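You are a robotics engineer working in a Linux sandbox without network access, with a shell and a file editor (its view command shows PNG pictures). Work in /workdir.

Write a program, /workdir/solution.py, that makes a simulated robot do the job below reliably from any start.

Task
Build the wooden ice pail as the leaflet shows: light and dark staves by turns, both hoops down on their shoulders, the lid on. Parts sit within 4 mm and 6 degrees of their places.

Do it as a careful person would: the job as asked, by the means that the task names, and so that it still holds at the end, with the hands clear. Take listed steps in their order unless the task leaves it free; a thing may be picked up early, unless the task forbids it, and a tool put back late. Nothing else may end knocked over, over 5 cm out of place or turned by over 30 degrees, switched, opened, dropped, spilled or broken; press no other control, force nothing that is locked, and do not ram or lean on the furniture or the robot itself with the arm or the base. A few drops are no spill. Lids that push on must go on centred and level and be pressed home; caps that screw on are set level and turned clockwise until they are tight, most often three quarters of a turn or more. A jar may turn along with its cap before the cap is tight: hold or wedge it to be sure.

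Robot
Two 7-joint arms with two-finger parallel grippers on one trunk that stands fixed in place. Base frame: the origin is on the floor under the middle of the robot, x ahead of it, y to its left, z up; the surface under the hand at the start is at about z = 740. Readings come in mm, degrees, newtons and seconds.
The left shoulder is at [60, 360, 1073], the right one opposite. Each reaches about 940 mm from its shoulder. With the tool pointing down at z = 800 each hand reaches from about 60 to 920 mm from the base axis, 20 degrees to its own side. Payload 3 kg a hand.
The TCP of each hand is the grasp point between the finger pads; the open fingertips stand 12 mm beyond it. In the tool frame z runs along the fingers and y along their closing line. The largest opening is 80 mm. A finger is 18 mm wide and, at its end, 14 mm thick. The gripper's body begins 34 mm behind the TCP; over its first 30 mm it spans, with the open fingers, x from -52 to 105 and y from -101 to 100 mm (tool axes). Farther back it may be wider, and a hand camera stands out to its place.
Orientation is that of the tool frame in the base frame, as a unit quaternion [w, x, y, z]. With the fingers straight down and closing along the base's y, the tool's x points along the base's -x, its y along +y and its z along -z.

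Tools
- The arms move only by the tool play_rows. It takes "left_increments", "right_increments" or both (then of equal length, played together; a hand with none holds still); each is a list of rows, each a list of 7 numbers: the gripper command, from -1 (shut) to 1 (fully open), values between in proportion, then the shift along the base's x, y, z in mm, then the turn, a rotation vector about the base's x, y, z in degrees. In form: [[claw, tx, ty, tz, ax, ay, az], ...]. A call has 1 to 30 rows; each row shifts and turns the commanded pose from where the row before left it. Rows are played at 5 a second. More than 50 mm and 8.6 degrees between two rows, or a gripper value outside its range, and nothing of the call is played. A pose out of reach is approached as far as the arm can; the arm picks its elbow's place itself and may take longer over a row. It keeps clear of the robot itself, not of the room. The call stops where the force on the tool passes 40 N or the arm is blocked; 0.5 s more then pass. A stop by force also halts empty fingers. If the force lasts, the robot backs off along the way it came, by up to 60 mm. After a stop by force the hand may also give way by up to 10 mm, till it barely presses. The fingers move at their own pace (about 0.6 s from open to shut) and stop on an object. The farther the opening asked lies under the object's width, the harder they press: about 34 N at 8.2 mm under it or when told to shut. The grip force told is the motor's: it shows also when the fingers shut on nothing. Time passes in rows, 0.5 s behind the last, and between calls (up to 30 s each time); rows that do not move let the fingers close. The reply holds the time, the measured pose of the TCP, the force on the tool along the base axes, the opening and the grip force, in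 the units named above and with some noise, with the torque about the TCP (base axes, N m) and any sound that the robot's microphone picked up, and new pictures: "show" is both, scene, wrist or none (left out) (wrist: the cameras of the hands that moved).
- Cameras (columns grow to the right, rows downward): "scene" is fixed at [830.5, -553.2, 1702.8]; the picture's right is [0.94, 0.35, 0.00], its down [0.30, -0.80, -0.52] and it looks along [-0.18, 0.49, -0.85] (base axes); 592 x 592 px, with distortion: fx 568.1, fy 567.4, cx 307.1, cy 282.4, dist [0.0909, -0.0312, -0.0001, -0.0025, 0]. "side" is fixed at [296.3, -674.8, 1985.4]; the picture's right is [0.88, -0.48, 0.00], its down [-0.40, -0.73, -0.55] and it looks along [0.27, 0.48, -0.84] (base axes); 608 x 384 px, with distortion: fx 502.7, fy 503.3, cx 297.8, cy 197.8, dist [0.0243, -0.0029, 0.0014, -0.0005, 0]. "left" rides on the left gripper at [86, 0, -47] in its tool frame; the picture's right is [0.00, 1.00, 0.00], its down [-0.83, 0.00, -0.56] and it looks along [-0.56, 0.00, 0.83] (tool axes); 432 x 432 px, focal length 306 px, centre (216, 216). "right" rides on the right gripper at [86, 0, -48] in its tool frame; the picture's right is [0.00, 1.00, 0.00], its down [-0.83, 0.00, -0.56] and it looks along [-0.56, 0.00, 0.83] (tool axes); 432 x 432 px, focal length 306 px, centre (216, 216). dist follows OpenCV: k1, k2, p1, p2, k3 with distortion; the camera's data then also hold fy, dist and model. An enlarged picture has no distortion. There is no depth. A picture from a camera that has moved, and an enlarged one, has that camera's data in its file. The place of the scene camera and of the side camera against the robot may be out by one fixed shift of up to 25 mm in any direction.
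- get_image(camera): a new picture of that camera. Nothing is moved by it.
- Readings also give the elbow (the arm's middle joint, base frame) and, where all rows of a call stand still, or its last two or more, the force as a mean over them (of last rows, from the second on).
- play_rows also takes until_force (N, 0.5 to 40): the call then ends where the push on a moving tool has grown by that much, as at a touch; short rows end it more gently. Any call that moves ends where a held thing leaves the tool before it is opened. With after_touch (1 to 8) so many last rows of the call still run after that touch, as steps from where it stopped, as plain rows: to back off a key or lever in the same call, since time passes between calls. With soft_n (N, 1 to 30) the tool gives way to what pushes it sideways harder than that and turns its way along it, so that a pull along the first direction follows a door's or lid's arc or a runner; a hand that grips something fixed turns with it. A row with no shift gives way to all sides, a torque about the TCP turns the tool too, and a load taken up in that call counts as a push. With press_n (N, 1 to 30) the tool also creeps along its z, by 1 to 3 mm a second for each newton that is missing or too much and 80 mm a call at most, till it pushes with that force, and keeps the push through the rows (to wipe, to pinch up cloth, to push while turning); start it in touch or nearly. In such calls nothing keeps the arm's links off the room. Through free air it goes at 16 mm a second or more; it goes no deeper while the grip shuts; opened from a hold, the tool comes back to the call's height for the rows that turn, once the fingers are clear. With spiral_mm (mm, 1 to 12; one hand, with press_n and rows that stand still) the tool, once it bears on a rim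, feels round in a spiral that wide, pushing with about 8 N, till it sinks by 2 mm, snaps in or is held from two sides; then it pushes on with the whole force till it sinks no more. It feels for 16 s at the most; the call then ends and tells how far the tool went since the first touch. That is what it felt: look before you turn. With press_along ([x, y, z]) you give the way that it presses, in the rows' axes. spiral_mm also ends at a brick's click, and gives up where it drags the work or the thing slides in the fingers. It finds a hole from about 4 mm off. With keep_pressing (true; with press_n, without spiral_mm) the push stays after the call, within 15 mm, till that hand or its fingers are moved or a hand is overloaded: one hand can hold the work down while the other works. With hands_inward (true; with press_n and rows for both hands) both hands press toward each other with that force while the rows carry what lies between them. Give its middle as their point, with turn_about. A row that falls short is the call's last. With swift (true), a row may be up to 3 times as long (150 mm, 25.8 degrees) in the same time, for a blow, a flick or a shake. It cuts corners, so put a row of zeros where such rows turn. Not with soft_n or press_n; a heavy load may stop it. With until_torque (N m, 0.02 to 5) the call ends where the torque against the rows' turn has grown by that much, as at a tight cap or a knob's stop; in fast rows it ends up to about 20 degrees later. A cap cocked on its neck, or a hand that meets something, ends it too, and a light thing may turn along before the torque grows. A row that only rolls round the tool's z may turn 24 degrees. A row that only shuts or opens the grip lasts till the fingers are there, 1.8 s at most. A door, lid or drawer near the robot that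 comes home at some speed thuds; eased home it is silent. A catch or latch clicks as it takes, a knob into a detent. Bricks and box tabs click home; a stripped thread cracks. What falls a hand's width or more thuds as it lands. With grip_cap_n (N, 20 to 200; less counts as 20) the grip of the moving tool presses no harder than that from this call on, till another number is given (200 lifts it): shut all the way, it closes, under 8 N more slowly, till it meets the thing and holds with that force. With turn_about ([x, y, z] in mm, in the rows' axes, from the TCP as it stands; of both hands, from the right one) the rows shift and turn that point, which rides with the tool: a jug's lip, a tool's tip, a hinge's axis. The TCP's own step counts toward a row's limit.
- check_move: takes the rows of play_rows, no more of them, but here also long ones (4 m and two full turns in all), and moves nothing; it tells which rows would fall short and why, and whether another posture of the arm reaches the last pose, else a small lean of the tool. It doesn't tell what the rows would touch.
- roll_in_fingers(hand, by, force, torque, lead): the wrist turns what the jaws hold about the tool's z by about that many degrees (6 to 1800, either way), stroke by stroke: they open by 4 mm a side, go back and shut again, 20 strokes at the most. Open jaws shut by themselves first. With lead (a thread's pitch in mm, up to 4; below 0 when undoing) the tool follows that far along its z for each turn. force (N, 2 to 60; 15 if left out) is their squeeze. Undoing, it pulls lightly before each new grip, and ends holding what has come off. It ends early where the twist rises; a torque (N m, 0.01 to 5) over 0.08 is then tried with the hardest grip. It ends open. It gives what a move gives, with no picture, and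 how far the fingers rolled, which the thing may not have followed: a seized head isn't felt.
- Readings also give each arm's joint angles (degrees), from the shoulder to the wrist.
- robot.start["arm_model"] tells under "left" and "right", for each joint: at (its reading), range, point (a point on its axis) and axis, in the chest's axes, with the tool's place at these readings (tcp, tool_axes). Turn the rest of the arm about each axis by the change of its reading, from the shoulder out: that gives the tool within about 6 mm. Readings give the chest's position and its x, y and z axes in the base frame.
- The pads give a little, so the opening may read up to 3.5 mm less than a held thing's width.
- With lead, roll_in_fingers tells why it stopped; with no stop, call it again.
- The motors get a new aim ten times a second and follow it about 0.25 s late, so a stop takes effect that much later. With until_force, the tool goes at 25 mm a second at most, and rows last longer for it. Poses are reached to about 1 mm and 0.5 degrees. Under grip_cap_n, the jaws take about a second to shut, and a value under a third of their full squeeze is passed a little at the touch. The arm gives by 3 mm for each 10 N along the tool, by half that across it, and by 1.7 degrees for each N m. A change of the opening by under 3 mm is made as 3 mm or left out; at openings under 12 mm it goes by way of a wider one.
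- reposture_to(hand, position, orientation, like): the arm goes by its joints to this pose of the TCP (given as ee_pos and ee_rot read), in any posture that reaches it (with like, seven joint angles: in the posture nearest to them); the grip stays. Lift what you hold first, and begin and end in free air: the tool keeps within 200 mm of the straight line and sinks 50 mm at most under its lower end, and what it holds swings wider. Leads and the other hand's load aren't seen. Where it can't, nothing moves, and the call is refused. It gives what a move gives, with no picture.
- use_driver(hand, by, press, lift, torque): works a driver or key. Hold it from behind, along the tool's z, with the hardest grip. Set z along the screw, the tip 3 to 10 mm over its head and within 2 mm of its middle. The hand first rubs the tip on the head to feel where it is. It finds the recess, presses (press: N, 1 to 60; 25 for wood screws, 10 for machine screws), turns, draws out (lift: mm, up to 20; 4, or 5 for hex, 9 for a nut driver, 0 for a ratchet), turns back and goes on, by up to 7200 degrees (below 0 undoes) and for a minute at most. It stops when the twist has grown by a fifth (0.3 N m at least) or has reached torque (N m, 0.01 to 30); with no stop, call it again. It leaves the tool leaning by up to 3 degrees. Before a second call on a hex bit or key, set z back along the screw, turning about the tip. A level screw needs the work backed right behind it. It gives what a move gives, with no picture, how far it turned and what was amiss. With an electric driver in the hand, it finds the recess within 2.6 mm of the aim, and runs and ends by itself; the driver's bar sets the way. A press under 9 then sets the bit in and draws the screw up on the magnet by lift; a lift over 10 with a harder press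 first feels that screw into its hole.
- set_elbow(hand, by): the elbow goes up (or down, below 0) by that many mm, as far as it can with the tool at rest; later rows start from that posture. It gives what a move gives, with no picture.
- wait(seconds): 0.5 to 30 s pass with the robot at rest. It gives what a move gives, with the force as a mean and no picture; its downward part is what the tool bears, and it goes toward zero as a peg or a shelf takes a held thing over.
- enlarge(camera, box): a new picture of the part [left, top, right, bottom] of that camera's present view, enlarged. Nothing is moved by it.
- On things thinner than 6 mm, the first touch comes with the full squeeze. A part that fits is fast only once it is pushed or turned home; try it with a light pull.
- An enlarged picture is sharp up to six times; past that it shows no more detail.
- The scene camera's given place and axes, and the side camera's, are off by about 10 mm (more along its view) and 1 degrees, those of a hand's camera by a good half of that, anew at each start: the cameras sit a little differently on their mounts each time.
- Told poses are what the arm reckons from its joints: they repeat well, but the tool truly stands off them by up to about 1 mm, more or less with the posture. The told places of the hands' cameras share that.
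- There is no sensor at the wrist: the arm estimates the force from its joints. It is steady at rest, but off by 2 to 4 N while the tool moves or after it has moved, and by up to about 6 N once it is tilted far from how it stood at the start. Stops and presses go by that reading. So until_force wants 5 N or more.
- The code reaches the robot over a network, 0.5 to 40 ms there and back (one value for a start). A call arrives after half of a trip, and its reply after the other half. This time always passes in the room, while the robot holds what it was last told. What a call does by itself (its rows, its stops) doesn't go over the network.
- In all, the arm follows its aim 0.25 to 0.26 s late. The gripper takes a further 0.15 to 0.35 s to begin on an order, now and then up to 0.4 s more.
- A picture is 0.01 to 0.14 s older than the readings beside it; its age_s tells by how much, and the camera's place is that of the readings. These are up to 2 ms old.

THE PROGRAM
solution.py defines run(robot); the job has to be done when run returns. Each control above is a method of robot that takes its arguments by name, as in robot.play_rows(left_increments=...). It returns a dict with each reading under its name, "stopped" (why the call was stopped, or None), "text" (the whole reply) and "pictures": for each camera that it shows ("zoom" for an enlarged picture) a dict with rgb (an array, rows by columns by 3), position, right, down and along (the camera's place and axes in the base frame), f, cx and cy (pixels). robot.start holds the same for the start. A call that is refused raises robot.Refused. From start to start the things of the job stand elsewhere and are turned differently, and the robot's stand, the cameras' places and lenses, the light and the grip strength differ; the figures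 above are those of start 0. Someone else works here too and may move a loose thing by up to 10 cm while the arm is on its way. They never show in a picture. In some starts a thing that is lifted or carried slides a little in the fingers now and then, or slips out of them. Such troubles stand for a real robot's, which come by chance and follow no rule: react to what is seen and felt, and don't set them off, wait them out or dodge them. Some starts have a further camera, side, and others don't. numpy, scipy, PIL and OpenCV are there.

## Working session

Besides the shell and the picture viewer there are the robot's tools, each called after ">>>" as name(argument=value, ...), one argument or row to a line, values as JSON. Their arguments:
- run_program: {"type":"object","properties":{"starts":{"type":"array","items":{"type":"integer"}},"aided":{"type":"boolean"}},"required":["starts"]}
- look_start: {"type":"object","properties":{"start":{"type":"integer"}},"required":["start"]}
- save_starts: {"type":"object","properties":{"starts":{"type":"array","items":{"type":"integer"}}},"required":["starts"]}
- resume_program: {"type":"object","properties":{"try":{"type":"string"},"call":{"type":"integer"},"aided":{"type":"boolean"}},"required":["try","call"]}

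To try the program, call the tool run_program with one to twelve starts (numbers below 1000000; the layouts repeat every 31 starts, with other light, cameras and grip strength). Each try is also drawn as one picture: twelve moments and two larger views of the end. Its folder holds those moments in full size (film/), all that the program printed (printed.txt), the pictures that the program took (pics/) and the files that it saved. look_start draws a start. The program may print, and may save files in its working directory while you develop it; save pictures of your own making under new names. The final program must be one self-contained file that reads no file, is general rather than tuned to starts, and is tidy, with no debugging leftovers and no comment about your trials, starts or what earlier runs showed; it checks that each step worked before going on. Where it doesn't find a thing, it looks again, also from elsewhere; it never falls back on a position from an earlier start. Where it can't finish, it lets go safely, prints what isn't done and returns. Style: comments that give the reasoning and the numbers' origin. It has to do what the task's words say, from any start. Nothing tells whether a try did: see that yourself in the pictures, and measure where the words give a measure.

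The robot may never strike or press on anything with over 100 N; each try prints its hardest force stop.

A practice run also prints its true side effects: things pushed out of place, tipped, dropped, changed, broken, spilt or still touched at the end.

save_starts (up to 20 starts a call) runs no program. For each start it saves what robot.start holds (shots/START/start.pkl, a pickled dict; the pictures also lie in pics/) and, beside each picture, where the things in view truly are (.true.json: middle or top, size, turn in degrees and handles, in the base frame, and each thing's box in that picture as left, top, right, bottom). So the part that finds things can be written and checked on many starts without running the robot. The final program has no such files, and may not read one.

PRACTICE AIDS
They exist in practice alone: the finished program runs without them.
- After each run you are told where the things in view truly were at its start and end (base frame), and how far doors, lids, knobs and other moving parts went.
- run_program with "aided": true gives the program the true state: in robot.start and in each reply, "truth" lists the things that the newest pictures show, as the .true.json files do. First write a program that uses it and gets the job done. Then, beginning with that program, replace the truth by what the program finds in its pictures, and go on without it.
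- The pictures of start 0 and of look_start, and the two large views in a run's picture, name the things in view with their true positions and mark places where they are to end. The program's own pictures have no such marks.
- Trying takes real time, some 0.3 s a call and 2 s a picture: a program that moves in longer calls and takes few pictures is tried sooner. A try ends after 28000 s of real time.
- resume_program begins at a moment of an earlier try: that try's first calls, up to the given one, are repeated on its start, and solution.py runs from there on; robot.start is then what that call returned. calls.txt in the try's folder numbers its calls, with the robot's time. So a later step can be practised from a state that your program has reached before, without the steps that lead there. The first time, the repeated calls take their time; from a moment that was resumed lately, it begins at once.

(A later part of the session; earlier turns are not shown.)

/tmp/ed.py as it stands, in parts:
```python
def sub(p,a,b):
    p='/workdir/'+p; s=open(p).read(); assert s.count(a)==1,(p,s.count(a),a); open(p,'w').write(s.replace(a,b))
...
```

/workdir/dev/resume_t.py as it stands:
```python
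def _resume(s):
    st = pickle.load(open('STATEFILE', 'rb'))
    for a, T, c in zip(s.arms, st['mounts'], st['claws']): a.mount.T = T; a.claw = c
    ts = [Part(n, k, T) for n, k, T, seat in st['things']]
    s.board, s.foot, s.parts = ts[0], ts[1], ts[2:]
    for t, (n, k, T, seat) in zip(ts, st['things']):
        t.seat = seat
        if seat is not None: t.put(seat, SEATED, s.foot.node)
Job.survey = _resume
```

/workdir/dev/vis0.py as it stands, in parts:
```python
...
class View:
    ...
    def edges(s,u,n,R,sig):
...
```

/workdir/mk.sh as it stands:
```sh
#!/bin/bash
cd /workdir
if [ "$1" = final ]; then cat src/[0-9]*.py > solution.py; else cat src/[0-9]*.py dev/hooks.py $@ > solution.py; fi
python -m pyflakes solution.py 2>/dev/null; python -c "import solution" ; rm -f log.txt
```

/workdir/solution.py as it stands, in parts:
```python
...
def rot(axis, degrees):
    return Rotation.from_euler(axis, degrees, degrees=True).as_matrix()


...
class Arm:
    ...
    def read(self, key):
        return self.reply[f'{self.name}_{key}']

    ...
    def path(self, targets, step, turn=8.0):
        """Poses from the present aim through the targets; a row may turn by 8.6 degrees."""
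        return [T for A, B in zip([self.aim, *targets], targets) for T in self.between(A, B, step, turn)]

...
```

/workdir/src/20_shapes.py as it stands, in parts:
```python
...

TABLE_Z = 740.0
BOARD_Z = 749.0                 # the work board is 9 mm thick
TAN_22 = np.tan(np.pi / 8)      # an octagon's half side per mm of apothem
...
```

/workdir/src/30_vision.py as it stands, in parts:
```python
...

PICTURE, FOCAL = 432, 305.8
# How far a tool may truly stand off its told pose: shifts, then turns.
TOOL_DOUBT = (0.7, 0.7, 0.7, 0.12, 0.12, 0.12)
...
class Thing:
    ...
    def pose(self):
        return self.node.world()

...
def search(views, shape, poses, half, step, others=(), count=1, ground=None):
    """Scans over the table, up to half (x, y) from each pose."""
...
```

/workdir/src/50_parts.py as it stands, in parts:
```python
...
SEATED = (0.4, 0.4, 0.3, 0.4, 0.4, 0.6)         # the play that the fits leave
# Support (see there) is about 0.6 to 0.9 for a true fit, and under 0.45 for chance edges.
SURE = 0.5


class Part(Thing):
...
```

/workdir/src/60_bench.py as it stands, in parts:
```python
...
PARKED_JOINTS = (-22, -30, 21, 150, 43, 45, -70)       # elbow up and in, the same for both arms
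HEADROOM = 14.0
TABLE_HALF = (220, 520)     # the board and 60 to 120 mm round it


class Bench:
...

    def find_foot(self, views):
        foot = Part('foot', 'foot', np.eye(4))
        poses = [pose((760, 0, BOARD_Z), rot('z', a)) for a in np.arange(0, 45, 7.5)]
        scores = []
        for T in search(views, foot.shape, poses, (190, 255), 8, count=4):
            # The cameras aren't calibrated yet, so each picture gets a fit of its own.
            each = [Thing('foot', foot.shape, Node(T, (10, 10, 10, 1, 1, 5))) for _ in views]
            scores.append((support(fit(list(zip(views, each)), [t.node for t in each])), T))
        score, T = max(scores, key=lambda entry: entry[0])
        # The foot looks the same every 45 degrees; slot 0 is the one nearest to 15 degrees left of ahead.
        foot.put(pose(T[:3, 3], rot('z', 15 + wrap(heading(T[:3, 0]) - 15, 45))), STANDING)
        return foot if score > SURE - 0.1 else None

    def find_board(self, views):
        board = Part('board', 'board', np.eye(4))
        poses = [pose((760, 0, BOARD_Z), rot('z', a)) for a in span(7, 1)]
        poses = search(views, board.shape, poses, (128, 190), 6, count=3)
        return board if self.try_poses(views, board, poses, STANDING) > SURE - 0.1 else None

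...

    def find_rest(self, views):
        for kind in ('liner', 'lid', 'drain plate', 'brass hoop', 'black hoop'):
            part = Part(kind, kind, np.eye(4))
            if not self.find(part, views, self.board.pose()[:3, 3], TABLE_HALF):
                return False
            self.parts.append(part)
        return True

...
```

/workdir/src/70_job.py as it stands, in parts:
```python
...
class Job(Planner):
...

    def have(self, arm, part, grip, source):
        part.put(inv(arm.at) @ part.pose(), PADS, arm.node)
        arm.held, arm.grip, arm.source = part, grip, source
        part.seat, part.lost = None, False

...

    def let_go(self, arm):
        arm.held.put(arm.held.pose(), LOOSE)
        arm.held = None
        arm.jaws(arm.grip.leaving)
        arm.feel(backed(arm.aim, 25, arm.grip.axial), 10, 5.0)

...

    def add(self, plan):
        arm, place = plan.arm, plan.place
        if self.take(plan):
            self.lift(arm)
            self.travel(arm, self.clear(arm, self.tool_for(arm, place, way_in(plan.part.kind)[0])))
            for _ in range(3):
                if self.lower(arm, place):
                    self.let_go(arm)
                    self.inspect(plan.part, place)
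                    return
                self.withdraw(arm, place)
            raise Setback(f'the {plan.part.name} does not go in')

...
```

```bash
cd /workdir && ls runs/043_start93 | grep -v -E "^o0|^state"; grep -n -B3 -A1 "^# ---" solution.py | head -80; grep -n "SURE [-+]" solution.py
```

```text
calls.txt
cases.pkl
film
film.png
log.txt
pics
pics.pkl
printed.txt
solution.py
27-    """A try at a step did not work out; the text says why."""
28-
29-
30:# ---------------------------------------------------------------- geometry
31-
--
98-    return np.arange(-n, n + 1) * step
99-
100-
101:# ------------------------------------------------------------------ shapes
102-# Sizes were measured by triangulation in enlarged pictures of the parts.
--
379-    return s.finish()
380-
381-
382:# ------------------------------------------------------------------ vision
383-
--
679-    return sum((m.share * m.marks).sum() for m in mine) / (sum(m.share.sum() for m in mine) + 3.0)
680-
681-
682:# -------------------------------------------------------------------- arms
683-
--
893-        return view
894-
895-
896:# ------------------------------------------------------------------- parts
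897-
--
1032-    return s.finish()
1033-
1034-
1035:# ------------------------------------------------------------------- grips
1036-
--
1142-    return norm(np.maximum(outside, 0), axis=2).min()
1143-
1144-
1145:# ------------------------------------------------------ seeing the work place
1146-
--
1531-        return view if support(matches) > SURE - 0.08 else None
1532-
1533-
1534:# --------------------------------------------------- choosing how to do it
1535-
--
1769-            if cost < best[0]:
1770-                best = (cost, (way, np.vstack([p + circle(92, 0) for p in line]), blockers))
1771-        return best[1]
1772:# ---------------------------------------------------------------- the job
1773-
1266:        if SURE - 0.14 < score <= SURE:
1315:        return foot if score > SURE - 0.1 else None
1321:        return board if self.try_poses(views, board, poses, STANDING) > SURE - 0.1 else None
1400:            if score > SURE + 0.08:
1436:                moved = [p for p in loose if p.lost or self.refit(views, p, [], LOOSE) < SURE - 0.08]
1479:        return support(pair_up([(views[-1], part)], others, 2, 1)) > SURE - 0.08
1512:        if best[0] < SURE - 0.08:
1514:        return best[0] >= SURE - 0.08
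1531:        return view if support(matches) > SURE - 0.08 else None
```

```bash
cd /workdir && printf '\n\n' >> src/65_plan.py && cat > /tmp/e2.py <<'EOF'
import sys; sys.path.insert(0, '/tmp')
from ed import *
sub('src/50_parts.py', """# Support (see there) is about 0.6 to 0.9 for a true fit, and under 0.45 for chance edges.
SURE = 0.5
""", """# Support (see there) is about 0.6 to 0.9 for a true fit, and under 0.45 for chance edges.
# Chance has little scope where a thing is only to be confirmed in its place, so less will do there.
SURE, CONFIRMED = 0.5, 0.42
""")
p = '/workdir/src/60_bench.py'; s = open(p).read().replace('SURE - 0.08', 'CONFIRMED'); open(p, 'w').write(s)
sub('src/60_bench.py', """        if best[0] < CONFIRMED:
            node.T = believed
        return best[0] >= CONFIRMED
""", """        if best[0] < CONFIRMED:
            node.T = believed
            return False
        return True
""")
sub('src/60_bench.py', """TABLE_HALF = (220, 520)     # the board and 60 to 120 mm round it
""", """TABLE_HALF = (220, 520)     # the board and 60 to 120 mm round it
AHEAD = (760, 0, BOARD_Z)   # the middle of the table, round which the foot and the board are searched for
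""")
sub('src/60_bench.py', "HEADROOM = 14.0\n", "HEADROOM = 14.0             # kept between the tops of things and what passes over them\n")
sub('src/60_bench.py', "pose((760, 0, BOARD_Z), rot('z', a)) for a in np.arange", "pose(AHEAD, rot('z', a)) for a in np.arange")
sub('src/60_bench.py', "pose((760, 0, BOARD_Z), rot('z', a)) for a in span", "pose(AHEAD, rot('z', a)) for a in span")
sub('src/60_bench.py', """    def find_foot(self, views):
""", """    def find_foot(self, views):
        \"\"\"The foot, or None.  A weak fit will do, since the calibration puts it to the test.\"\"\"
""")
sub('src/60_bench.py', """    def find_board(self, views):
""", """    def find_board(self, views):
        \"\"\"The board, or None.  A weak fit will do, since the staves have to be found in its holders.\"\"\"
""")
sub('src/60_bench.py', """    def find_rest(self, views):
""", """    def find_rest(self, views):
        \"\"\"The tall parts come first, because they hide stretches of the hoops.\"\"\"
""")
sub('src/70_job.py', """    def add(self, plan):
""", """    def add(self, plan):
        \"\"\"Takes a part and puts it in its place; if it catches on the way in, it is measured anew.\"\"\"
""")
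sub('src/70_job.py', """    def have(self, arm, part, grip, source):
""", """    def have(self, arm, part, grip, source):
        \"\"\"From now on the part rides with the hand.\"\"\"
""")
sub('src/70_job.py', """    def let_go(self, arm):
""", """    def let_go(self, arm):
        \"\"\"Opens no wider than the neighbours allow, and draws the fingers off the part.\"\"\"
""")
sub('src/30_vision.py', "PICTURE, FOCAL = 432, 305.8\n", "PICTURE, FOCAL = 432, 305.8     # a hand camera's size and focal length, in pixels\n")
sub('src/20_shapes.py', "TABLE_Z = 740.0\n", "TABLE_Z = 740.0                 # as the task tells it\n")
EOF
python /tmp/e2.py && ./mk.sh final; python dev/lint.py; wc solution.py; tail -25 solution.py; cp solution.py /tmp/final_a.py
```

```text
unused global run 2139
  2154  13966 106927 solution.py
                        return f'the {missing[0].name} is not found'
                    trouble = None
                self.advance(self.to_do()[0])
            except Setback as setback:
                trouble = str(setback)
                print(f'Setback: {trouble}.')
        return None


def run(robot):
    job = Job(robot)
    try:
        trouble = job.build()
    except (Setback, robot.Refused) as error:
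        trouble = str(error)
    if not trouble:
        print('The pail is built.')
        return
    done = [p.name for p in job.parts if p.seat is not None]
    left = [name for name in ORDER for _ in range((4 if name.endswith('stave') else 1) - done.count(name))]
    print(f'Not finished: {trouble}.  Not on the pail: {", ".join(left)}.')
    try:
        job.free_hands()
    except (Setback, robot.Refused) as error:
        print(f'The hands could not be drawn back: {error}.')
```

>>> run_program(
  starts=[96,97,98,99,100,101,102,103,104,105,106,107],
  aided=false,
)

```text
start 96: the program ran to its end; ended at 831 s after 521 calls; force stops 0; side effects: none; picture: runs/044_start96/film.png
truly, at the start (base frame, mm): pail foot middle [765.0, 1.0, 764.0], turned -92.0 degrees; light stave middle [623.0, 112.0, 804.0], turned -92.0 degrees; dark stave middle [616.0, -98.0, 804.0], turned -92.0 degrees; light stave middle [626.0, 194.0, 804.0], turned -92.0 degrees; dark stave middle [612.0, -181.0, 804.0], turned -92.0 degrees; light stave middle [629.0, 277.0, 804.0], turned -92.0 degrees; dark stave middle [609.0, -264.0, 804.0], turned -92.0 degrees; light stave middle [632.0, 360.0, 804.0], turned -92.0 degrees; dark stave middle [606.0, -347.0, 804.0], turned -92.0 degrees; black hoop middle [766.0, 353.0, 757.0], turned -44.0 degrees; brass hoop middle [759.0, -310.0, 755.0], turned -16.0 degrees; steel liner middle [821.0, 159.0, 801.0], turned -92.0 degrees; drain plate middle [707.0, -162.0, 793.0], turned -92.0 degrees; pail lid middle [831.0, -159.0, 770.0], turned -92.0 degrees; door lever middle [389.0, 622.0, 1021.0], turned to -0.0 degrees (shut 0.0, open 40.0); grey work board middle [735.0, 2.0, 750.0], turned -92.0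 degrees
truly, at the end (base frame, mm): pail foot middle [726.0, -5.0, 764.0], turned -74.0 degrees; light stave middle [670.0, -21.0, 814.0], turned -74.0 degrees; dark stave middle [675.0, 24.0, 814.0], turned -119.0 degrees; light stave middle [710.0, 51.0, 814.0], turned -163.0 degrees; dark stave middle [698.0, -56.0, 814.0], turned -29.0 degrees; light stave middle [782.0, 11.0, 814.0], turned 107.0 degrees; dark stave middle [777.0, -34.0, 814.0], turned 61.0 degrees; light stave middle [742.0, -61.0, 814.0], turned 15.0 degrees; dark stave middle [754.0, 46.0, 814.0], turned 151.0 degrees; black hoop middle [727.0, -5.0, 811.0], turned 16.0 degrees; brass hoop middle [727.0, -5.0, 851.0], turned 16.0 degrees; steel liner middle [726.0, -6.0, 831.0], turned -82.0 degrees; drain plate middle [726.0, -4.0, 827.0], turned -107.0 degrees; pail lid middle [726.0, -5.0, 897.0], turned -104.0 degrees; door lever middle [389.0, 622.0, 1021.0], turned to -0.0 degrees (shut 0.0, open 40.0)
truly, parts that move: door lever turns from 0 (shut) to 40 (open) degrees: -0 at the start, -0 to -0 on the way, -0 at the end
The pail is built.

start 97: the program ran to its end; ended at 975 s after 587 calls; force stops 0; side effects: none; picture: runs/044_start97/film.png
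truly, at the start (base frame, mm): pail foot middle [765.0, -86.0, 764.0], turned -93.0 degrees; light stave middle [624.0, 25.0, 804.0], turned -93.0 degrees; dark stave middle [615.0, -184.0, 804.0], turned -93.0 degrees; light stave middle [628.0, 108.0, 804.0], turned -93.0 degrees; dark stave middle [611.0, -267.0, 804.0], turned -93.0 degrees; light stave middle [632.0, 191.0, 804.0], turned -93.0 degrees; dark stave middle [607.0, -350.0, 804.0], turned -93.0 degrees; light stave middle [636.0, 274.0, 804.0], turned -93.0 degrees; dark stave middle [603.0, -433.0, 804.0], turned -93.0 degrees; black hoop middle [774.0, 280.0, 757.0], turned -111.0 degrees; brass hoop middle [791.0, -426.0, 755.0], turned -103.0 degrees; steel liner middle [776.0, 91.0, 801.0], turned 178.0 degrees; drain plate middle [705.0, -249.0, 793.0], turned -93.0 degrees; pail lid middle [829.0, -248.0, 770.0], turned -93.0 degrees; grey work board middle [735.0, -85.0, 750.0], turned -93.0 degrees
truly, at the end (base frame, mm): pail foot middle [684.0, -82.0, 764.0], turned -83.0 degrees; light stave middle [626.0, -89.0, 814.0], turned -83.0 degrees; dark stave middle [638.0, -46.0, 814.0], turned -128.0 degrees; light stave middle [677.0, -24.0, 814.0], turned -173.0 degrees; dark stave middle [648.0, -128.0, 814.0], turned -39.0 degrees; light stave middle [690.0, -140.0, 814.0], turned 6.0 degrees; dark stave middle [721.0, -36.0, 814.0], turned 141.0 degrees; light stave middle [742.0, -76.0, 814.0], turned 97.0 degrees; dark stave middle [730.0, -118.0, 814.0], turned 52.0 degrees; black hoop middle [684.0, -83.0, 811.0], turned 96.0 degrees; brass hoop middle [685.0, -82.0, 851.0], turned -83.0 degrees; steel liner middle [684.0, -83.0, 831.0], turned 144.0 degrees; drain plate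 middle [685.0, -82.0, 827.0], turned -86.0 degrees; pail lid middle [685.0, -83.0, 897.0], turned -85.0 degrees
Setback: the left arm was stopped on its way: stopped in row 10 (left hand): the held thing left the tool; the commanded pose is now the measured one.
The pail is built.

start 98: the program ran to its end; ended at 1132 s after 663 calls; force stops 0; side effects: none; picture: runs/044_start98/film.png
truly, at the start (base frame, mm): pail foot middle [767.0, -71.0, 764.0], turned -91.0 degrees; light stave middle [623.0, 35.0, 804.0], turned -91.0 degrees; dark stave middle [621.0, -175.0, 804.0], turned -91.0 degrees; light stave middle [623.0, 118.0, 804.0], turned -91.0 degrees; dark stave middle [620.0, -258.0, 804.0], turned -91.0 degrees; light stave middle [624.0, 201.0, 804.0], turned -91.0 degrees; dark stave middle [619.0, -341.0, 804.0], turned -91.0 degrees; light stave middle [625.0, 284.0, 804.0], turned -91.0 degrees; dark stave middle [619.0, -424.0, 804.0], turned -91.0 degrees; black hoop middle [811.0, 268.0, 757.0], turned 90.0 degrees; brass hoop middle [789.0, -424.0, 755.0], turned -148.0 degrees; steel liner middle [826.0, 103.0, 801.0], turned 17.0 degrees; drain plate middle [714.0, -236.0, 793.0], turned -91.0 degrees; pail lid middle [838.0, -230.0, 770.0], turned -91.0 degrees; grey work board middle [737.0, -71.0, 750.0], turned -91.0 degrees; door lever middle [389.0, 572.0, 1021.0], turned to -0.0 degrees (shut 0.0, open 40.0)
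truly, at the end (base frame, mm): pail foot middle [695.0, -70.0, 764.0], turned -82.0 degrees; light stave middle [637.0, -78.0, 814.0], turned -82.0 degrees; dark stave middle [648.0, -35.0, 814.0], turned -127.0 degrees; light stave middle [687.0, -12.0, 814.0], turned -172.0 degrees; dark stave middle [660.0, -116.0, 814.0], turned -37.0 degrees; light stave middle [703.0, -128.0, 814.0], turned 8.0 degrees; dark stave middle [730.0, -23.0, 814.0], turned 143.0 degrees; light stave middle [753.0, -61.0, 814.0], turned 98.0 degrees; dark stave middle [742.0, -105.0, 814.0], turned 53.0 degrees; black hoop middle [696.0, -71.0, 811.0], turned -82.0 degrees; brass hoop middle [695.0, -70.0, 851.0], turned -82.0 degrees; steel liner middle [695.0, -70.0, 831.0], turned 22.0 degrees; drain plate middle [695.0, -69.0, 827.0], turned -79.0 degrees; pail lid middle [695.0, -70.0, 897.0], turned -76.0 degrees; door lever middle [389.0, 572.0, 1021.0], turned to -0.0 degrees (shut 0.0, open 40.0)
truly, parts that move: door lever turns from 0 (shut) to 40 (open) degrees: -0 at the start, -0 to -0 on the way, -0 at the end
Setback: the right arm was stopped on its way: stopped in row 9 (right hand): the held thing left the tool; the commanded pose is now the measured one.
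Setback: the left arm was stopped on its way: stopped in row 3 (left hand): the held thing left the tool; the commanded pose is now the measured one.
Setback: the right arm was stopped on its way: stopped in row 4 (right hand): the held thing left the tool; the commanded pose is now the measured one.
The pail is built.

start 99: the program ran to its end; ended at 852 s after 522 calls; force stops 0; side effects: none; picture: runs/044_start99/film.png
truly, at the start (base frame, mm): pail foot middle [808.0, -78.0, 764.0], turned -90.0 degrees; light stave middle [663.0, 27.0, 804.0], turned -90.0 degrees; dark stave middle [662.0, -183.0, 804.0], turned -90.0 degrees; light stave middle [663.0, 110.0, 804.0], turned -90.0 degrees; dark stave middle [662.0, -266.0, 804.0], turned -90.0 degrees; light stave middle [663.0, 193.0, 804.0], turned -90.0 degrees; dark stave middle [662.0, -349.0, 804.0], turned -90.0 degrees; light stave middle [663.0, 276.0, 804.0], turned -90.0 degrees; dark stave middle [661.0, -432.0, 804.0], turned -90.0 degrees; black hoop middle [842.0, 318.0, 757.0], turned -141.0 degrees; brass hoop middle [818.0, -412.0, 755.0], turned 137.0 degrees; steel liner middle [858.0, 82.0, 801.0], turned -90.0 degrees; drain plate middle [755.0, -243.0, 793.0], turned -90.0 degrees; pail lid middle [879.0, -236.0, 770.0], turned -90.0 degrees; grey work board middle [778.0, -78.0, 750.0], turned -90.0 degrees; door lever middle [439.0, 572.0, 1021.0], turned to -0.0 degrees (shut 0.0, open 40.0)
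truly, at the end (base frame, mm): pail foot middle [711.0, -67.0, 764.0], turned -82.0 degrees; light stave middle [654.0, -75.0, 814.0], turned -82.0 degrees; dark stave middle [665.0, -31.0, 814.0], turned -127.0 degrees; light stave middle [704.0, -9.0, 814.0], turned -172.0 degrees; dark stave middle [676.0, -113.0, 814.0], turned -37.0 degrees; light stave middle [719.0, -125.0, 814.0], turned 8.0 degrees; dark stave middle [746.0, -20.0, 814.0], turned 143.0 degrees; light stave middle [769.0, -59.0, 814.0], turned 98.0 degrees; dark stave middle [758.0, -102.0, 814.0], turned 53.0 degrees; black hoop middle [712.0, -68.0, 811.0], turned 98.0 degrees; brass hoop middle [711.0, -67.0, 851.0], turned -82.0 degrees; steel liner middle [712.0, -67.0, 831.0], turned -76.0 degrees; drain plate middle [711.0, -66.0, 827.0], turned -94.0 degrees; pail lid middle [711.0, -67.0, 897.0], turned -82.0 degrees; door lever middle [439.0, 572.0, 1021.0], turned to -0.0 degrees (shut 0.0, open 40.0)
truly, parts that move: door lever turns from 0 (shut) to 40 (open) degrees: -0 at the start, -0 to -0 on the way, -0 at the end; door turns from 0 (shut) to 100 (open) degrees: 0 at the start, 0 to 0 on the way, 0 at the end
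The pail is built.

start 100: the program ran to its end; ended at 883 s after 546 calls; force stops 0; side effects: none; picture: runs/044_start100/film.png
truly, at the start (base frame, mm): pail foot middle [762.0, -74.0, 764.0], turned -89.0 degrees; light stave middle [614.0, 28.0, 804.0], turned -89.0 degrees; dark stave middle [619.0, -182.0, 804.0], turned -89.0 degrees; light stave middle [612.0, 111.0, 804.0], turned -89.0 degrees; dark stave middle [621.0, -265.0, 804.0], turned -89.0 degrees; light stave middle [611.0, 194.0, 804.0], turned -89.0 degrees; dark stave middle [622.0, -348.0, 804.0], turned -89.0 degrees; light stave middle [609.0, 277.0, 804.0], turned -89.0 degrees; dark stave middle [624.0, -431.0, 804.0], turned -89.0 degrees; black hoop middle [755.0, 300.0, 757.0], turned -114.0 degrees; brass hoop middle [756.0, -449.0, 755.0], turned 11.0 degrees; steel liner middle [790.0, 103.0, 801.0], turned -98.0 degrees; drain plate middle [714.0, -240.0, 793.0], turned -89.0 degrees; pail lid middle [837.0, -230.0, 770.0], turned -89.0 degrees; grey work board middle [732.0, -74.0, 750.0], turned -89.0 degrees
truly, at the end (base frame, mm): pail foot middle [690.0, -75.0, 764.0], turned -80.0 degrees; light stave middle [633.0, -86.0, 814.0], turned -80.0 degrees; dark stave middle [642.0, -42.0, 814.0], turned -125.0 degrees; light stave middle [680.0, -18.0, 814.0], turned -170.0 degrees; dark stave middle [657.0, -124.0, 814.0], turned -35.0 degrees; light stave middle [700.0, -133.0, 814.0], turned 10.0 degrees; dark stave middle [724.0, -28.0, 814.0], turned 145.0 degrees; light stave middle [748.0, -65.0, 814.0], turned 100.0 degrees; dark stave middle [738.0, -108.0, 814.0], turned 55.0 degrees; black hoop middle [690.0, -76.0, 811.0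], turned 100.0 degrees; brass hoop middle [690.0, -76.0, 851.0], turned -80.0 degrees; steel liner middle [689.0, -77.0, 831.0], turned -76.0 degrees; drain plate middle [690.0, -76.0, 827.0], turned -98.0 degrees; pail lid middle [690.0, -76.0, 897.0], turned -77.0 degrees; door lever middle [389.0, 572.0, 1021.0], turned to -0.0 degrees (shut 0.0, open 40.0)
truly, parts that move: door lever turns from 0 (shut) to 40 (open) degrees: -0 at the start, -0 to -0 on the way, -0 at the end
The pail is built.

start 101: the program ran to its end; ended at 1010 s after 594 calls; force stops 0; side effects: none; picture: runs/044_start101/film.png
truly, at the start (base frame, mm): pail foot middle [770.0, -28.0, 764.0], turned -90.0 degrees; light stave middle [625.0, 77.0, 804.0], turned -90.0 degrees; dark stave middle [624.0, -133.0, 804.0], turned -90.0 degrees; light stave middle [625.0, 160.0, 804.0], turned -90.0 degrees; dark stave middle [624.0, -216.0, 804.0], turned -90.0 degrees; light stave middle [625.0, 243.0, 804.0], turned -90.0 degrees; dark stave middle [624.0, -299.0, 804.0], turned -90.0 degrees; light stave middle [625.0, 326.0, 804.0], turned -90.0 degrees; dark stave middle [624.0, -382.0, 804.0], turned -90.0 degrees; black hoop middle [756.0, 322.0, 757.0], turned -130.0 degrees; brass hoop middle [811.0, -395.0, 755.0], turned -6.0 degrees; steel liner middle [857.0, 136.0, 801.0], turned -2.0 degrees; drain plate middle [718.0, -193.0, 793.0], turned -90.0 degrees; pail lid middle [842.0, -186.0, 770.0], turned -90.0 degrees; grey work board middle [740.0, -28.0, 750.0], turned -90.0 degrees
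truly, at the end (base frame, mm): pail foot middle [723.0, -26.0, 764.0], turned -76.0 degrees; light stave middle [666.0, -38.0, 814.0], turned -77.0 degrees; dark stave middle [673.0, 5.0, 814.0], turned -122.0 degrees; light stave middle [709.0, 31.0, 814.0], turned -166.0 degrees; dark stave middle [692.0, -75.0, 814.0], turned -32.0 degrees; light stave middle [736.0, -82.0, 814.0], turned 13.0 degrees; dark stave middle [773.0, -56.0, 814.0], turned 58.0 degrees; light stave middle [780.0, -11.0, 814.0], turned 103.0 degrees; dark stave middle [754.0, 25.0, 814.0], turned 148.0 degrees; black hoop middle [724.0, -25.0, 811.0], turned 104.0 degrees; brass hoop middle [723.0, -25.0, 851.0], turned 103.0 degrees; steel liner middle [724.0, -25.0, 831.0], turned -11.0 degrees; drain plate middle [724.0, -24.0, 827.0], turned -88.0 degrees; pail lid middle [723.0, -25.0, 897.0], turned -76.0 degrees; door lever middle [389.0, 622.0, 1021.0], turned to -0.0 degrees (shut 0.0, open 40.0)
truly, parts that move: door lever turns from 0 (shut) to 40 (open) degrees: -0 at the start, -0 to -0 on the way, -0 at the end
Setback: the left arm was stopped on its way: stopped in row 9 (left hand): the held thing left the tool; the commanded pose is now the measured one.
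Setback: the hand met something on its way down to the black hoop.
The pail is built.

start 102: the program ran to its end; ended at 832 s after 521 calls; force stops 0; side effects: none; picture: runs/044_start102/film.png
truly, at the start (base frame, mm): pail foot middle [767.0, 19.0, 764.0], turned -91.0 degrees; light stave middle [624.0, 127.0, 804.0], turned -91.0 degrees; dark stave middle [619.0, -83.0, 804.0], turned -91.0 degrees; light stave middle [626.0, 210.0, 804.0], turned -91.0 degrees; dark stave middle [617.0, -166.0, 804.0], turned -91.0 degrees; light stave middle [628.0, 293.0, 804.0], turned -91.0 degrees; dark stave middle [615.0, -249.0, 804.0], turned -91.0 degrees; light stave middle [630.0, 376.0, 804.0], turned -91.0 degrees; dark stave middle [613.0, -332.0, 804.0], turned -91.0 degrees; black hoop middle [816.0, 356.0, 757.0], turned 165.0 degrees; brass hoop middle [752.0, -302.0, 755.0], turned -102.0 degrees; steel liner middle [821.0, 177.0, 801.0], turned -91.0 degrees; drain plate middle [711.0, -145.0, 793.0], turned -91.0 degrees; pail lid middle [835.0, -141.0, 770.0], turned -91.0 degrees; door lever middle [389.0, 672.0, 1021.0], turned to -0.0 degrees (shut 0.0, open 40.0)
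truly, at the end (base frame, mm): pail foot middle [735.0, 7.0, 764.0], turned -66.0 degrees; light stave middle [681.0, -16.0, 814.0], turned -67.0 degrees; dark stave middle [681.0, 28.0, 814.0], turned -111.0 degrees; light stave middle [711.0, 60.0, 814.0], turned -156.0 degrees; dark stave middle [713.0, -47.0, 814.0], turned -22.0 degrees; light stave middle [788.0, 30.0, 814.0], turned 114.0 degrees; dark stave middle [789.0, -15.0, 814.0], turned 68.0 degrees; light stave middle [758.0, -47.0, 814.0], turned 23.0 degrees; dark stave middle [755.0, 61.0, 814.0], turned 158.0 degrees; black hoop middle [735.0, 7.0, 811.0], turned -157.0 degrees; brass hoop middle [735.0, 7.0, 851.0], turned -156.0 degrees; steel liner middle [735.0, 7.0, 831.0], turned -89.0 degrees; drain plate middle [735.0, 8.0, 827.0], turned -100.0 degrees; pail lid middle [735.0, 7.0, 897.0], turned -100.0 degrees; door lever middle [389.0, 672.0, 1021.0], turned to -0.0 degrees (shut 0.0, open 40.0)
truly, parts that move: door lever turns from 0 (shut) to 40 (open) degrees: -0 at the start, -0 to -0 on the way, -0 at the end
The pail is built.

start 103: the program ran to its end; ended at 882 s after 547 calls; force stops 0; side effects: none; picture: runs/044_start103/film.png
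truly, at the start (base frame, mm): pail foot middle [778.0, -8.0, 764.0], turned -40.0 degrees; light stave middle [625.0, 77.0, 804.0], turned -90.0 degrees; dark stave middle [624.0, -133.0, 804.0], turned -90.0 degrees; light stave middle [625.0, 160.0, 804.0], turned -90.0 degrees; dark stave middle [624.0, -216.0, 804.0], turned -90.0 degrees; light stave middle [625.0, 243.0, 804.0], turned -90.0 degrees; dark stave middle [624.0, -299.0, 804.0], turned -90.0 degrees; light stave middle [625.0, 326.0, 804.0], turned -90.0 degrees; dark stave middle [624.0, -382.0, 804.0], turned -90.0 degrees; black hoop middle [773.0, 357.0, 757.0], turned -107.0 degrees; brass hoop middle [754.0, -400.0, 755.0], turned -56.0 degrees; steel liner middle [749.0, 174.0, 801.0], turned 33.0 degrees; drain plate middle [715.0, -209.0, 793.0], turned -99.0 degrees; pail lid middle [842.0, -186.0, 770.0], turned -90.0 degrees; grey work board middle [740.0, -28.0, 750.0], turned -90.0 degrees
truly, at the end (base frame, mm): pail foot middle [724.0, -13.0, 764.0], turned -31.0 degrees; light stave middle [667.0, -28.0, 814.0], turned -75.0 degrees; dark stave middle [673.0, 16.0, 814.0], turned -121.0 degrees; light stave middle [709.0, 43.0, 814.0], turned -165.0 degrees; dark stave middle [695.0, -64.0, 814.0], turned -31.0 degrees; light stave middle [738.0, -70.0, 814.0], turned 14.0 degrees; dark stave middle [774.0, -43.0, 814.0], turned 59.0 degrees; light stave middle [780.0, 2.0, 814.0], turned 105.0 degrees; dark stave middle [753.0, 37.0, 814.0], turned 150.0 degrees; black hoop middle [724.0, -14.0, 811.0], turned 105.0 degrees; brass hoop middle [724.0, -14.0, 851.0], turned -75.0 degrees; steel liner middle [724.0, -14.0, 831.0], turned 71.0 degrees; drain plate middle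 [724.0, -13.0, 827.0], turned -112.0 degrees; pail lid middle [724.0, -13.0, 897.0], turned -99.0 degrees; door lever middle [389.0, 622.0, 1021.0], turned to -0.0 degrees (shut 0.0, open 40.0)
truly, parts that move: door lever turns from 0 (shut) to 40 (open) degrees: -0 at the start, -0 to -0 on the way, -0 at the end
The pail is built.

start 104: the program ran to its end; ended at 864 s after 525 calls; force stops 0; side effects: none; picture: runs/044_start104/film.png
truly, at the start (base frame, mm): pail foot middle [770.0, -78.0, 764.0], turned -90.0 degrees; light stave middle [625.0, 27.0, 804.0], turned -90.0 degrees; dark stave middle [624.0, -183.0, 804.0], turned -90.0 degrees; light stave middle [625.0, 110.0, 804.0], turned -90.0 degrees; dark stave middle [624.0, -266.0, 804.0], turned -90.0 degrees; light stave middle [625.0, 193.0, 804.0], turned -90.0 degrees; dark stave middle [624.0, -349.0, 804.0], turned -90.0 degrees; light stave middle [625.0, 276.0, 804.0], turned -90.0 degrees; dark stave middle [624.0, -432.0, 804.0], turned -90.0 degrees; black hoop middle [796.0, 298.0, 757.0], turned -175.0 degrees; brass hoop middle [793.0, -459.0, 755.0], turned -108.0 degrees; steel liner middle [734.0, 133.0, 801.0], turned 130.0 degrees; drain plate middle [581.0, -69.0, 793.0], turned -81.0 degrees; pail lid middle [842.0, -236.0, 770.0], turned -90.0 degrees; door lever middle [389.0, 572.0, 1021.0], turned to -0.0 degrees (shut 0.0, open 40.0); grey work board middle [740.0, -78.0, 750.0], turned -90.0 degrees
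truly, at the end (base frame, mm): pail foot middle [718.0, -31.0, 764.0], turned -81.0 degrees; light stave middle [660.0, -40.0, 814.0], turned -81.0 degrees; dark stave middle [671.0, 4.0, 814.0], turned -126.0 degrees; light stave middle [709.0, 27.0, 814.0], turned -171.0 degrees; dark stave middle [684.0, -78.0, 814.0], turned -36.0 degrees; light stave middle [727.0, -88.0, 814.0], turned 8.0 degrees; dark stave middle [765.0, -66.0, 814.0], turned 54.0 degrees; light stave middle [776.0, -22.0, 814.0], turned 99.0 degrees; dark stave middle [752.0, 17.0, 814.0], turned 144.0 degrees; black hoop middle [719.0, -31.0, 811.0], turned -171.0 degrees; brass hoop middle [719.0, -30.0, 851.0], turned -171.0 degrees; steel liner middle [718.0, -31.0, 831.0], turned 133.0 degrees; drain plate middle [719.0, -30.0, 827.0], turned -92.0 degrees; pail lid middle [719.0, -31.0, 897.0], turned -75.0 degrees; door lever middle [389.0, 572.0, 1021.0], turned to -0.0 degrees (shut 0.0, open 40.0)
truly, parts that move: door lever turns from 0 (shut) to 40 (open) degrees: -0 at the start, -0 to -0 on the way, -0 at the end
The pail is built.

start 105: the program ran to its end; ended at 1151 s after 663 calls; force stops 0; side effects: none; picture: runs/044_start105/film.png
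truly, at the start (base frame, mm): pail foot middle [799.0, -21.0, 764.0], turned 175.0 degrees; light stave middle [614.0, 77.0, 804.0], turned -90.0 degrees; dark stave middle [615.0, -133.0, 804.0], turned -90.0 degrees; light stave middle [614.0, 160.0, 804.0], turned -90.0 degrees; dark stave middle [615.0, -216.0, 804.0], turned -90.0 degrees; light stave middle [613.0, 243.0, 804.0], turned -90.0 degrees; dark stave middle [615.0, -299.0, 804.0], turned -90.0 degrees; light stave middle [613.0, 326.0, 804.0], turned -90.0 degrees; dark stave middle [616.0, -382.0, 804.0], turned -90.0 degrees; black hoop middle [791.0, 363.0, 757.0], turned 47.0 degrees; brass hoop middle [766.0, -383.0, 755.0], turned -6.0 degrees; steel liner middle [795.0, 161.0, 801.0], turned 156.0 degrees; drain plate middle [708.0, -193.0, 793.0], turned -90.0 degrees; pail lid middle [832.0, -205.0, 770.0], turned -169.0 degrees; grey work board middle [730.0, -28.0, 750.0], turned -90.0 degrees
truly, at the end (base frame, mm): pail foot middle [725.0, -20.0, 764.0], turned -167.0 degrees; light stave middle [668.0, -33.0, 814.0], turned -78.0 degrees; dark stave middle [675.0, 11.0, 814.0], turned -122.0 degrees; light stave middle [712.0, 37.0, 814.0], turned -167.0 degrees; dark stave middle [694.0, -69.0, 814.0], turned -32.0 degrees; light stave middle [738.0, -76.0, 814.0], turned 13.0 degrees; dark stave middle [775.0, -51.0, 814.0], turned 57.0 degrees; light stave middle [782.0, -7.0, 814.0], turned 104.0 degrees; dark stave middle [757.0, 30.0, 814.0], turned 148.0 degrees; black hoop middle [725.0, -20.0, 811.0], turned -77.0 degrees; brass hoop middle [725.0, -20.0, 851.0], turned 103.0 degrees; steel liner middle [725.0, -20.0, 831.0], turned 166.0 degrees; drain plate middle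 [726.0, -20.0, 827.0], turned -78.0 degrees; pail lid middle [726.0, -19.0, 897.0], turned -158.0 degrees; door lever middle [389.0, 622.0, 1021.0], turned to -0.0 degrees (shut 0.0, open 40.0)
truly, parts that move: door lever turns from 0 (shut) to 40 (open) degrees: -0 at the start, -0 to -0 on the way, -0 at the end
Setback: the left arm was stopped on its way: stopped in row 4 (left hand): the held thing left the tool; the commanded pose is now the measured one.
Setback: the left arm was stopped on its way: stopped in row 9 (left hand): the held thing left the tool; the commanded pose is now the measured one.
Setback: the right arm was stopped on its way: stopped in row 3 (right hand): the held thing left the tool; the commanded pose is now the measured one.
The pail is built.

start 106: the program ran to its end; ended at 1147 s after 673 calls; force stops 0; side effects: none; picture: runs/044_start106/film.png
truly, at the start (base frame, mm): pail foot middle [765.0, -29.0, 764.0], turned -90.0 degrees; light stave middle [619.0, 74.0, 804.0], turned -90.0 degrees; dark stave middle [621.0, -136.0, 804.0], turned -90.0 degrees; light stave middle [618.0, 157.0, 804.0], turned -90.0 degrees; dark stave middle [621.0, -219.0, 804.0], turned -90.0 degrees; light stave middle [617.0, 240.0, 804.0], turned -90.0 degrees; dark stave middle [622.0, -302.0, 804.0], turned -90.0 degrees; light stave middle [617.0, 323.0, 804.0], turned -90.0 degrees; dark stave middle [623.0, -385.0, 804.0], turned -90.0 degrees; black hoop middle [807.0, 353.0, 757.0], turned -29.0 degrees; brass hoop middle [758.0, -381.0, 755.0], turned -85.0 degrees; steel liner middle [716.0, 165.0, 801.0], turned 28.0 degrees; drain plate middle [715.0, -195.0, 793.0], turned -90.0 degrees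; pail lid middle [839.0, -187.0, 770.0], turned -90.0 degrees
truly, at the end (base frame, mm): pail foot middle [718.0, -29.0, 764.0], turned -80.0 degrees; light stave middle [660.0, -38.0, 814.0], turned -80.0 degrees; dark stave middle [670.0, 5.0, 814.0], turned -125.0 degrees; light stave middle [708.0, 29.0, 814.0], turned -170.0 degrees; dark stave middle [685.0, -77.0, 814.0], turned -35.0 degrees; light stave middle [728.0, -86.0, 814.0], turned 10.0 degrees; dark stave middle [766.0, -62.0, 814.0], turned 55.0 degrees; light stave middle [776.0, -19.0, 814.0], turned 100.0 degrees; dark stave middle [752.0, 19.0, 814.0], turned 144.0 degrees; black hoop middle [719.0, -29.0, 811.0], turned 10.0 degrees; brass hoop middle [718.0, -28.0, 851.0], turned -170.0 degrees; steel liner middle [718.0, -30.0, 831.0], turned 32.0 degrees; drain plate middle [718.0, -28.0, 827.0], turned -81.0 degrees; pail lid middle [718.0, -28.0, 897.0], turned -102.0 degrees
Setback: the left arm was stopped on its way: stopped in row 2 (left hand): the held thing left the tool; the commanded pose is now the measured one.
Setback: the left arm was stopped on its way: stopped in row 10 (left hand): the held thing left the tool; the commanded pose is now the measured one.
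Setback: the light stave did not come up: stopped in row 6 (left hand): the held thing left the tool; the commanded pose is now the measured one.
Setback: the brass hoop did not come up: stopped in row 6 (right hand): the held thing left the tool; the commanded pose is now the measured one.
The pail is built.

start 107: the program ran to its end; ended at 912 s after 555 calls; force stops 0; side effects: none; picture: runs/044_start107/film.png
truly, at the start (base frame, mm): pail foot middle [818.0, 77.0, 764.0], turned -93.0 degrees; light stave middle [678.0, 189.0, 804.0], turned -93.0 degrees; dark stave middle [668.0, -21.0, 804.0], turned -93.0 degrees; light stave middle [682.0, 272.0, 804.0], turned -93.0 degrees; dark stave middle [664.0, -104.0, 804.0], turned -93.0 degrees; light stave middle [686.0, 354.0, 804.0], turned -93.0 degrees; dark stave middle [660.0, -187.0, 804.0], turned -93.0 degrees; light stave middle [690.0, 437.0, 804.0], turned -93.0 degrees; dark stave middle [656.0, -270.0, 804.0], turned -93.0 degrees; black hoop middle [836.0, 429.0, 757.0], turned 163.0 degrees; brass hoop middle [812.0, -294.0, 755.0], turned -93.0 degrees; steel liner middle [826.0, 263.0, 801.0], turned -151.0 degrees; drain plate middle [758.0, -86.0, 793.0], turned -93.0 degrees; pail lid middle [882.0, -84.0, 770.0], turned -93.0 degrees; grey work board middle [788.0, 78.0, 750.0], turned -93.0 degrees
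truly, at the end (base frame, mm): pail foot middle [707.0, 91.0, 764.0], turned -56.0 degrees; light stave middle [658.0, 59.0, 814.0], turned -56.0 degrees; dark stave middle [650.0, 102.0, 814.0], turned -101.0 degrees; light stave middle [674.0, 140.0, 814.0], turned -146.0 degrees; dark stave middle [695.0, 34.0, 814.0], turned -11.0 degrees; light stave middle [739.0, 42.0, 814.0], turned 34.0 degrees; dark stave middle [764.0, 79.0, 814.0], turned 79.0 degrees; light stave middle [756.0, 123.0, 814.0], turned 124.0 degrees; dark stave middle [719.0, 148.0, 814.0], turned 169.0 degrees; black hoop middle [707.0, 91.0, 811.0], turned 124.0 degrees; brass hoop middle [707.0, 91.0, 851.0], turned -56.0 degrees; steel liner middle [707.0, 91.0, 831.0], turned -141.0 degrees; drain plate middle [706.0, 91.0, 827.0], turned -82.0 degrees; pail lid middle [708.0, 91.0, 897.0], turned -92.0 degrees
truly, parts that move: door lever turns from 0 (shut) to 40 (open) degrees: -0 at the start, -0 to -0 on the way, -0 at the end
The pail is built.
```

View /workdir/runs/044_start101/film.png

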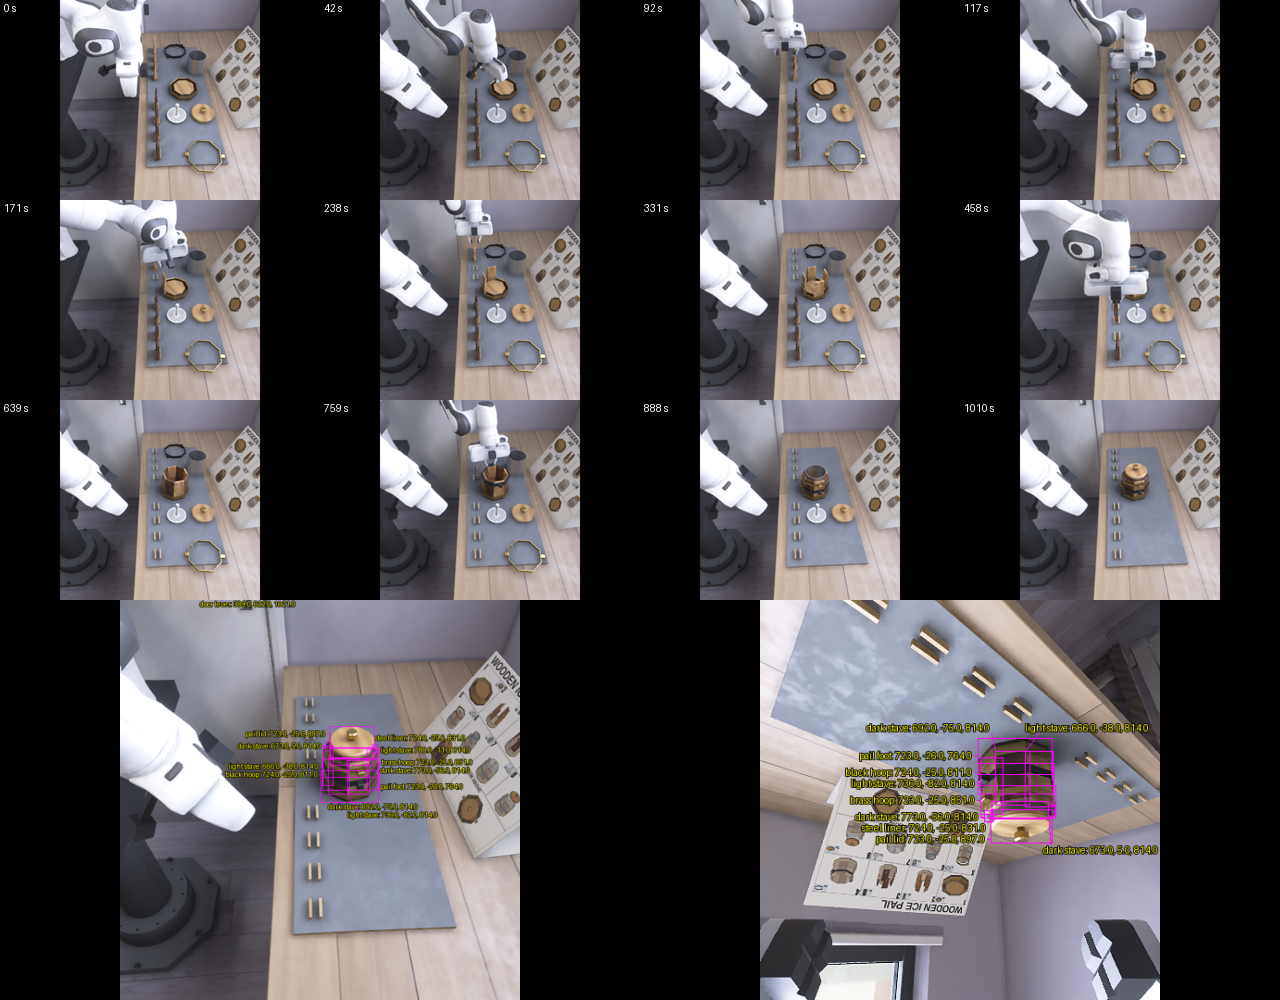

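```bash
cd /workdir; cat rs.sh; python - <<'EOF'
import re, glob
# per hoop pick in the dev logs: was the sideways nudge stopped by a touch, and the hand's tilt
for f in sorted(glob.glob('runs/04[0-3]*/log.txt')):
    L = open(f).read().split('\n')
    for i, l in enumerate(L):
        if 'took black hoop' in l or 'took brass hoop' in l:
            plan = [x for x in L[:i] if ' plan ' in x][-1]
            stop = [x for x in L[max(0,i-2):i] if 'STOP' in x]
            print(f[5:-8], re.search(r'took (\w+)', l).group(1), re.search(r'hoop (\w+)', plan).group(1), re.search(r'tilt (\S+)', plan).group(1), re.search(r'inhand (\[.*?\])', l).group(1), 'STOP' if stop else '')
EOF
```

```text
#!/bin/bash
# rs.sh RUN CALL [extra]
cd /workdir; f=$(printf "/workdir/runs/$1/state%04d.pkl" $2)
python - "$f" <<'PY'
import sys,pickle,base64
b=base64.b64encode(open(sys.argv[1],'rb').read()).decode()
s=open('/workdir/dev/resume_t.py').read().replace("pickle.load(open('STATEFILE', 'rb'))",f"pickle.loads(__import__('base64').b64decode('{b}'))")
open('/workdir/dev/resume.py','w').write(s)
PY
./mk.sh dev/resume.py $3
041_start1012 black left 17>17 [-0.06  0.14 -0.09  0.06 -0.13 -0.15] 
041_start1012 brass right 6>6 [ 1.52 -0.11 -0.06 -0.   -0.   -0.09] 
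041_start1030 black left 17>17 [ 0.73 -0.37 -0.43 -0.    0.    0.  ] 
041_start1030 brass right 6>6 [-0.04  0.2   0.    0.   -0.   -0.  ] 
041_start1037 black left 17>17 [ 0.58 -0.21 -0.38 -0.   -0.11  0.11] 
041_start1037 brass right 6>6 [ 0.2  -0.11  0.08  0.   -0.    0.08] 
041_start1047 black left 17>17 [ 1.07  0.85 -0.32 -0.06 -0.11 -0.1 ] 
041_start1047 brass right 6>6 [ 0.1   0.01 -0.01 -0.   -0.   -0.  ] 
041_start1051 black left 17>17 [-0.01 -0.14  0.11 -0.19 -0.16  0.03] 
041_start1051 brass right 6>6 [ 0.16 -0.14 -0.12 -0.02 -0.16  0.  ] 
041_start1060 black left 17>17 [ 0.64 -0.43 -0.41 -0.18  0.06 -0.23] 
041_start1060 brass right 6>6 [ 1.1   0.31 -0.31 -0.27 -0.03 -0.2 ] 
041_start70 black left 18>17 [ 1.05 -1.11 -0.52  0.06 -0.11  0.1 ] 
041_start70 brass right 6>6 [-0.02 -0.1  -0.1   0.   -0.    0.  ] 
041_start72 black left 18>17 [-0.  0.  0. -0. -0.  0.] 
041_start72 brass right 6>6 [ 0.76 -0.07 -0.27  0.63 -0.07  0.38] 
042_start73 black left 17>17 [ 1.61 -0.16 -0.27  0.12 -0.11 -0.02] 
042_start73 brass right 6>6 [ 0.81  0.27 -0.08 -0.09 -0.07  0.  ] 
042_start74 black left 17>17 [ 0.46 -0.69 -0.03 -0.   -0.   -0.  ] 
042_start74 brass right 6>6 [ 0.   -0.   -0.    0.11 -0.01 -0.01] 
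042_start76 black left 17>17 [ 0.29 -0.75 -0.4   0.1  -0.02 -0.13] 
042_start76 brass right 6>6 [ 0.85  0.55  0.12 -0.08 -0.08  0.  ] 
042_start77 black left 17>17 [ 0.68 -0.66 -0.1   0.16 -0.07  0.12] 
042_start77 brass right 6>6 [ 0.   -0.    0.   -0.05 -0.15 -0.1 ] 
042_start78 black left 17>17 [ 0.61 -0.06 -0.19 -0.06  0.15  0.01] 
042_start78 brass right 6>6 [-0.05 -0.13  0.01  0.11  0.02 -0.01] 
042_start79 black left 17>17 [ 0.   -0.   -0.    0.02  0.11 -0.  ] 
042_start79 brass right 6>6 [-0.1  -0.1   0.01  0.11 -0.   -0.12] 
042_start80 black left 17>17 [ 0.8   0.13 -0.24 -0.   -0.   -0.  ] 
042_start80 brass right 6>6 [ 0.   -0.4  -0.    0.02 -0.    0.46] 
042_start81 black left 17>17 [ 0.83  0.13 -0.35  0.   -0.11  0.  ] 
042_start81 brass right 6>6 [ 0.07  0.11 -0.11 -0.11 -0.01  0.01] STOP
042_start82 black left 17>17 [ 0.92  0.11 -0.39 -0.05 -0.11 -0.1 ] 
042_start82 black left 17>17 [ 0.06  0.31 -0.02  0.29 -0.06  0.43] 
042_start82 brass right 6>6 [-0.    0.    0.   -0.15 -0.02  0.1 ] 
042_start84 black left 17>17 [ 0.18  0.91  0.05  0.   -0.    0.  ] 
042_start84 brass right 6>6 [ 0.49  0.19  0.15  0.1   0.12 -0.01] 
043_start75 black left 17>17 [-0.1   0.14 -0.18  0.   -0.    0.  ] 
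043_start75 brass right 6>6 [ 0.44 -0.07  0.26  0.09 -0.08  0.16] 
043_start85 black left 17>17 [ 0.3  -0.63 -0.2   0.05 -0.11 -0.07] 
043_start85 brass right 6>6 [-0.  0. -0.  0.  0.  0.] 
043_start86 black left 17>17 [ 1.19  0.71 -0.36 -0.06 -0.11 -0.1 ] 
043_start86 brass right 6>6 [ 0.41 -0.18 -0.04  0.01 -0.46 -0.11] 
043_start87 black left 17>17 [ 0.06  0.    0.19  0.13 -0.21  0.02] 
043_start87 brass right 6>6 [ 1.24  0.43 -0.12 -0.15 -0.04  0.11] 
043_start88 black left 17>17 [ 1.17 -0.25 -0.36  0.09 -0.07 -0.01] 
043_start88 brass right 6>6 [ 1.05 -0.22  0.4  -0.1  -0.05  0.11] 
043_start89 black left 17>17 [ 0.17 -0.36 -0.16  0.02  0.01  0.15] 
043_start89 brass right 7>6 [-0.02 -0.1   0.    0.01  0.11 -0.  ] 
043_start90 black left 17>17 [ 0.04 -0.09 -0.01  0.14 -0.08 -0.02] 
043_start90 brass right 6>6 [ 1.17  0.25 -0.22  0.07 -0.09 -0.  ] 
043_start91 black left 0>0 [ 1.04  0.37 -0.1  -0.    0.   -0.  ] 
043_start91 black left 17>17 [ 0.68  0.28 -0.21 -0.08  0.08  0.01] 
043_start91 brass right 6>6 [-0.01 -0.   -0.1   0.   -0.    0.  ] 
043_start92 black left 17>17 [-0.19 -0.02  0.06 -0.11 -0.02  0.01] 
043_start92 brass right 6>6 [ 0.67 -0.19 -0.07 -0.16  0.02  0.01] 
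043_start93 black left 17>17 [-0.06  0.08  0.02  0.04 -0.11 -0.01] 
043_start93 brass right 6>6 [ 0.92  0.47 -0.39  0.    0.    0.  ] 
043_start94 black left 17>17 [ 0.7   0.07 -0.52  0.25 -0.11  0.05] 
043_start94 brass right 6>6 [ 0.59 -0.05 -0.16 -0.   -0.   -0.  ] 
043_start95 black left 0>0 [ 0.18  0.09  0.1   0.   -0.   -0.16] 
043_start95 black left 17>17 [ 0.45  0.2  -0.24 -0.   -0.    0.  ] 
043_start95 brass right 6>6 [ 0.03 -0.09 -0.1   0.55 -0.2  -0.03] 
```

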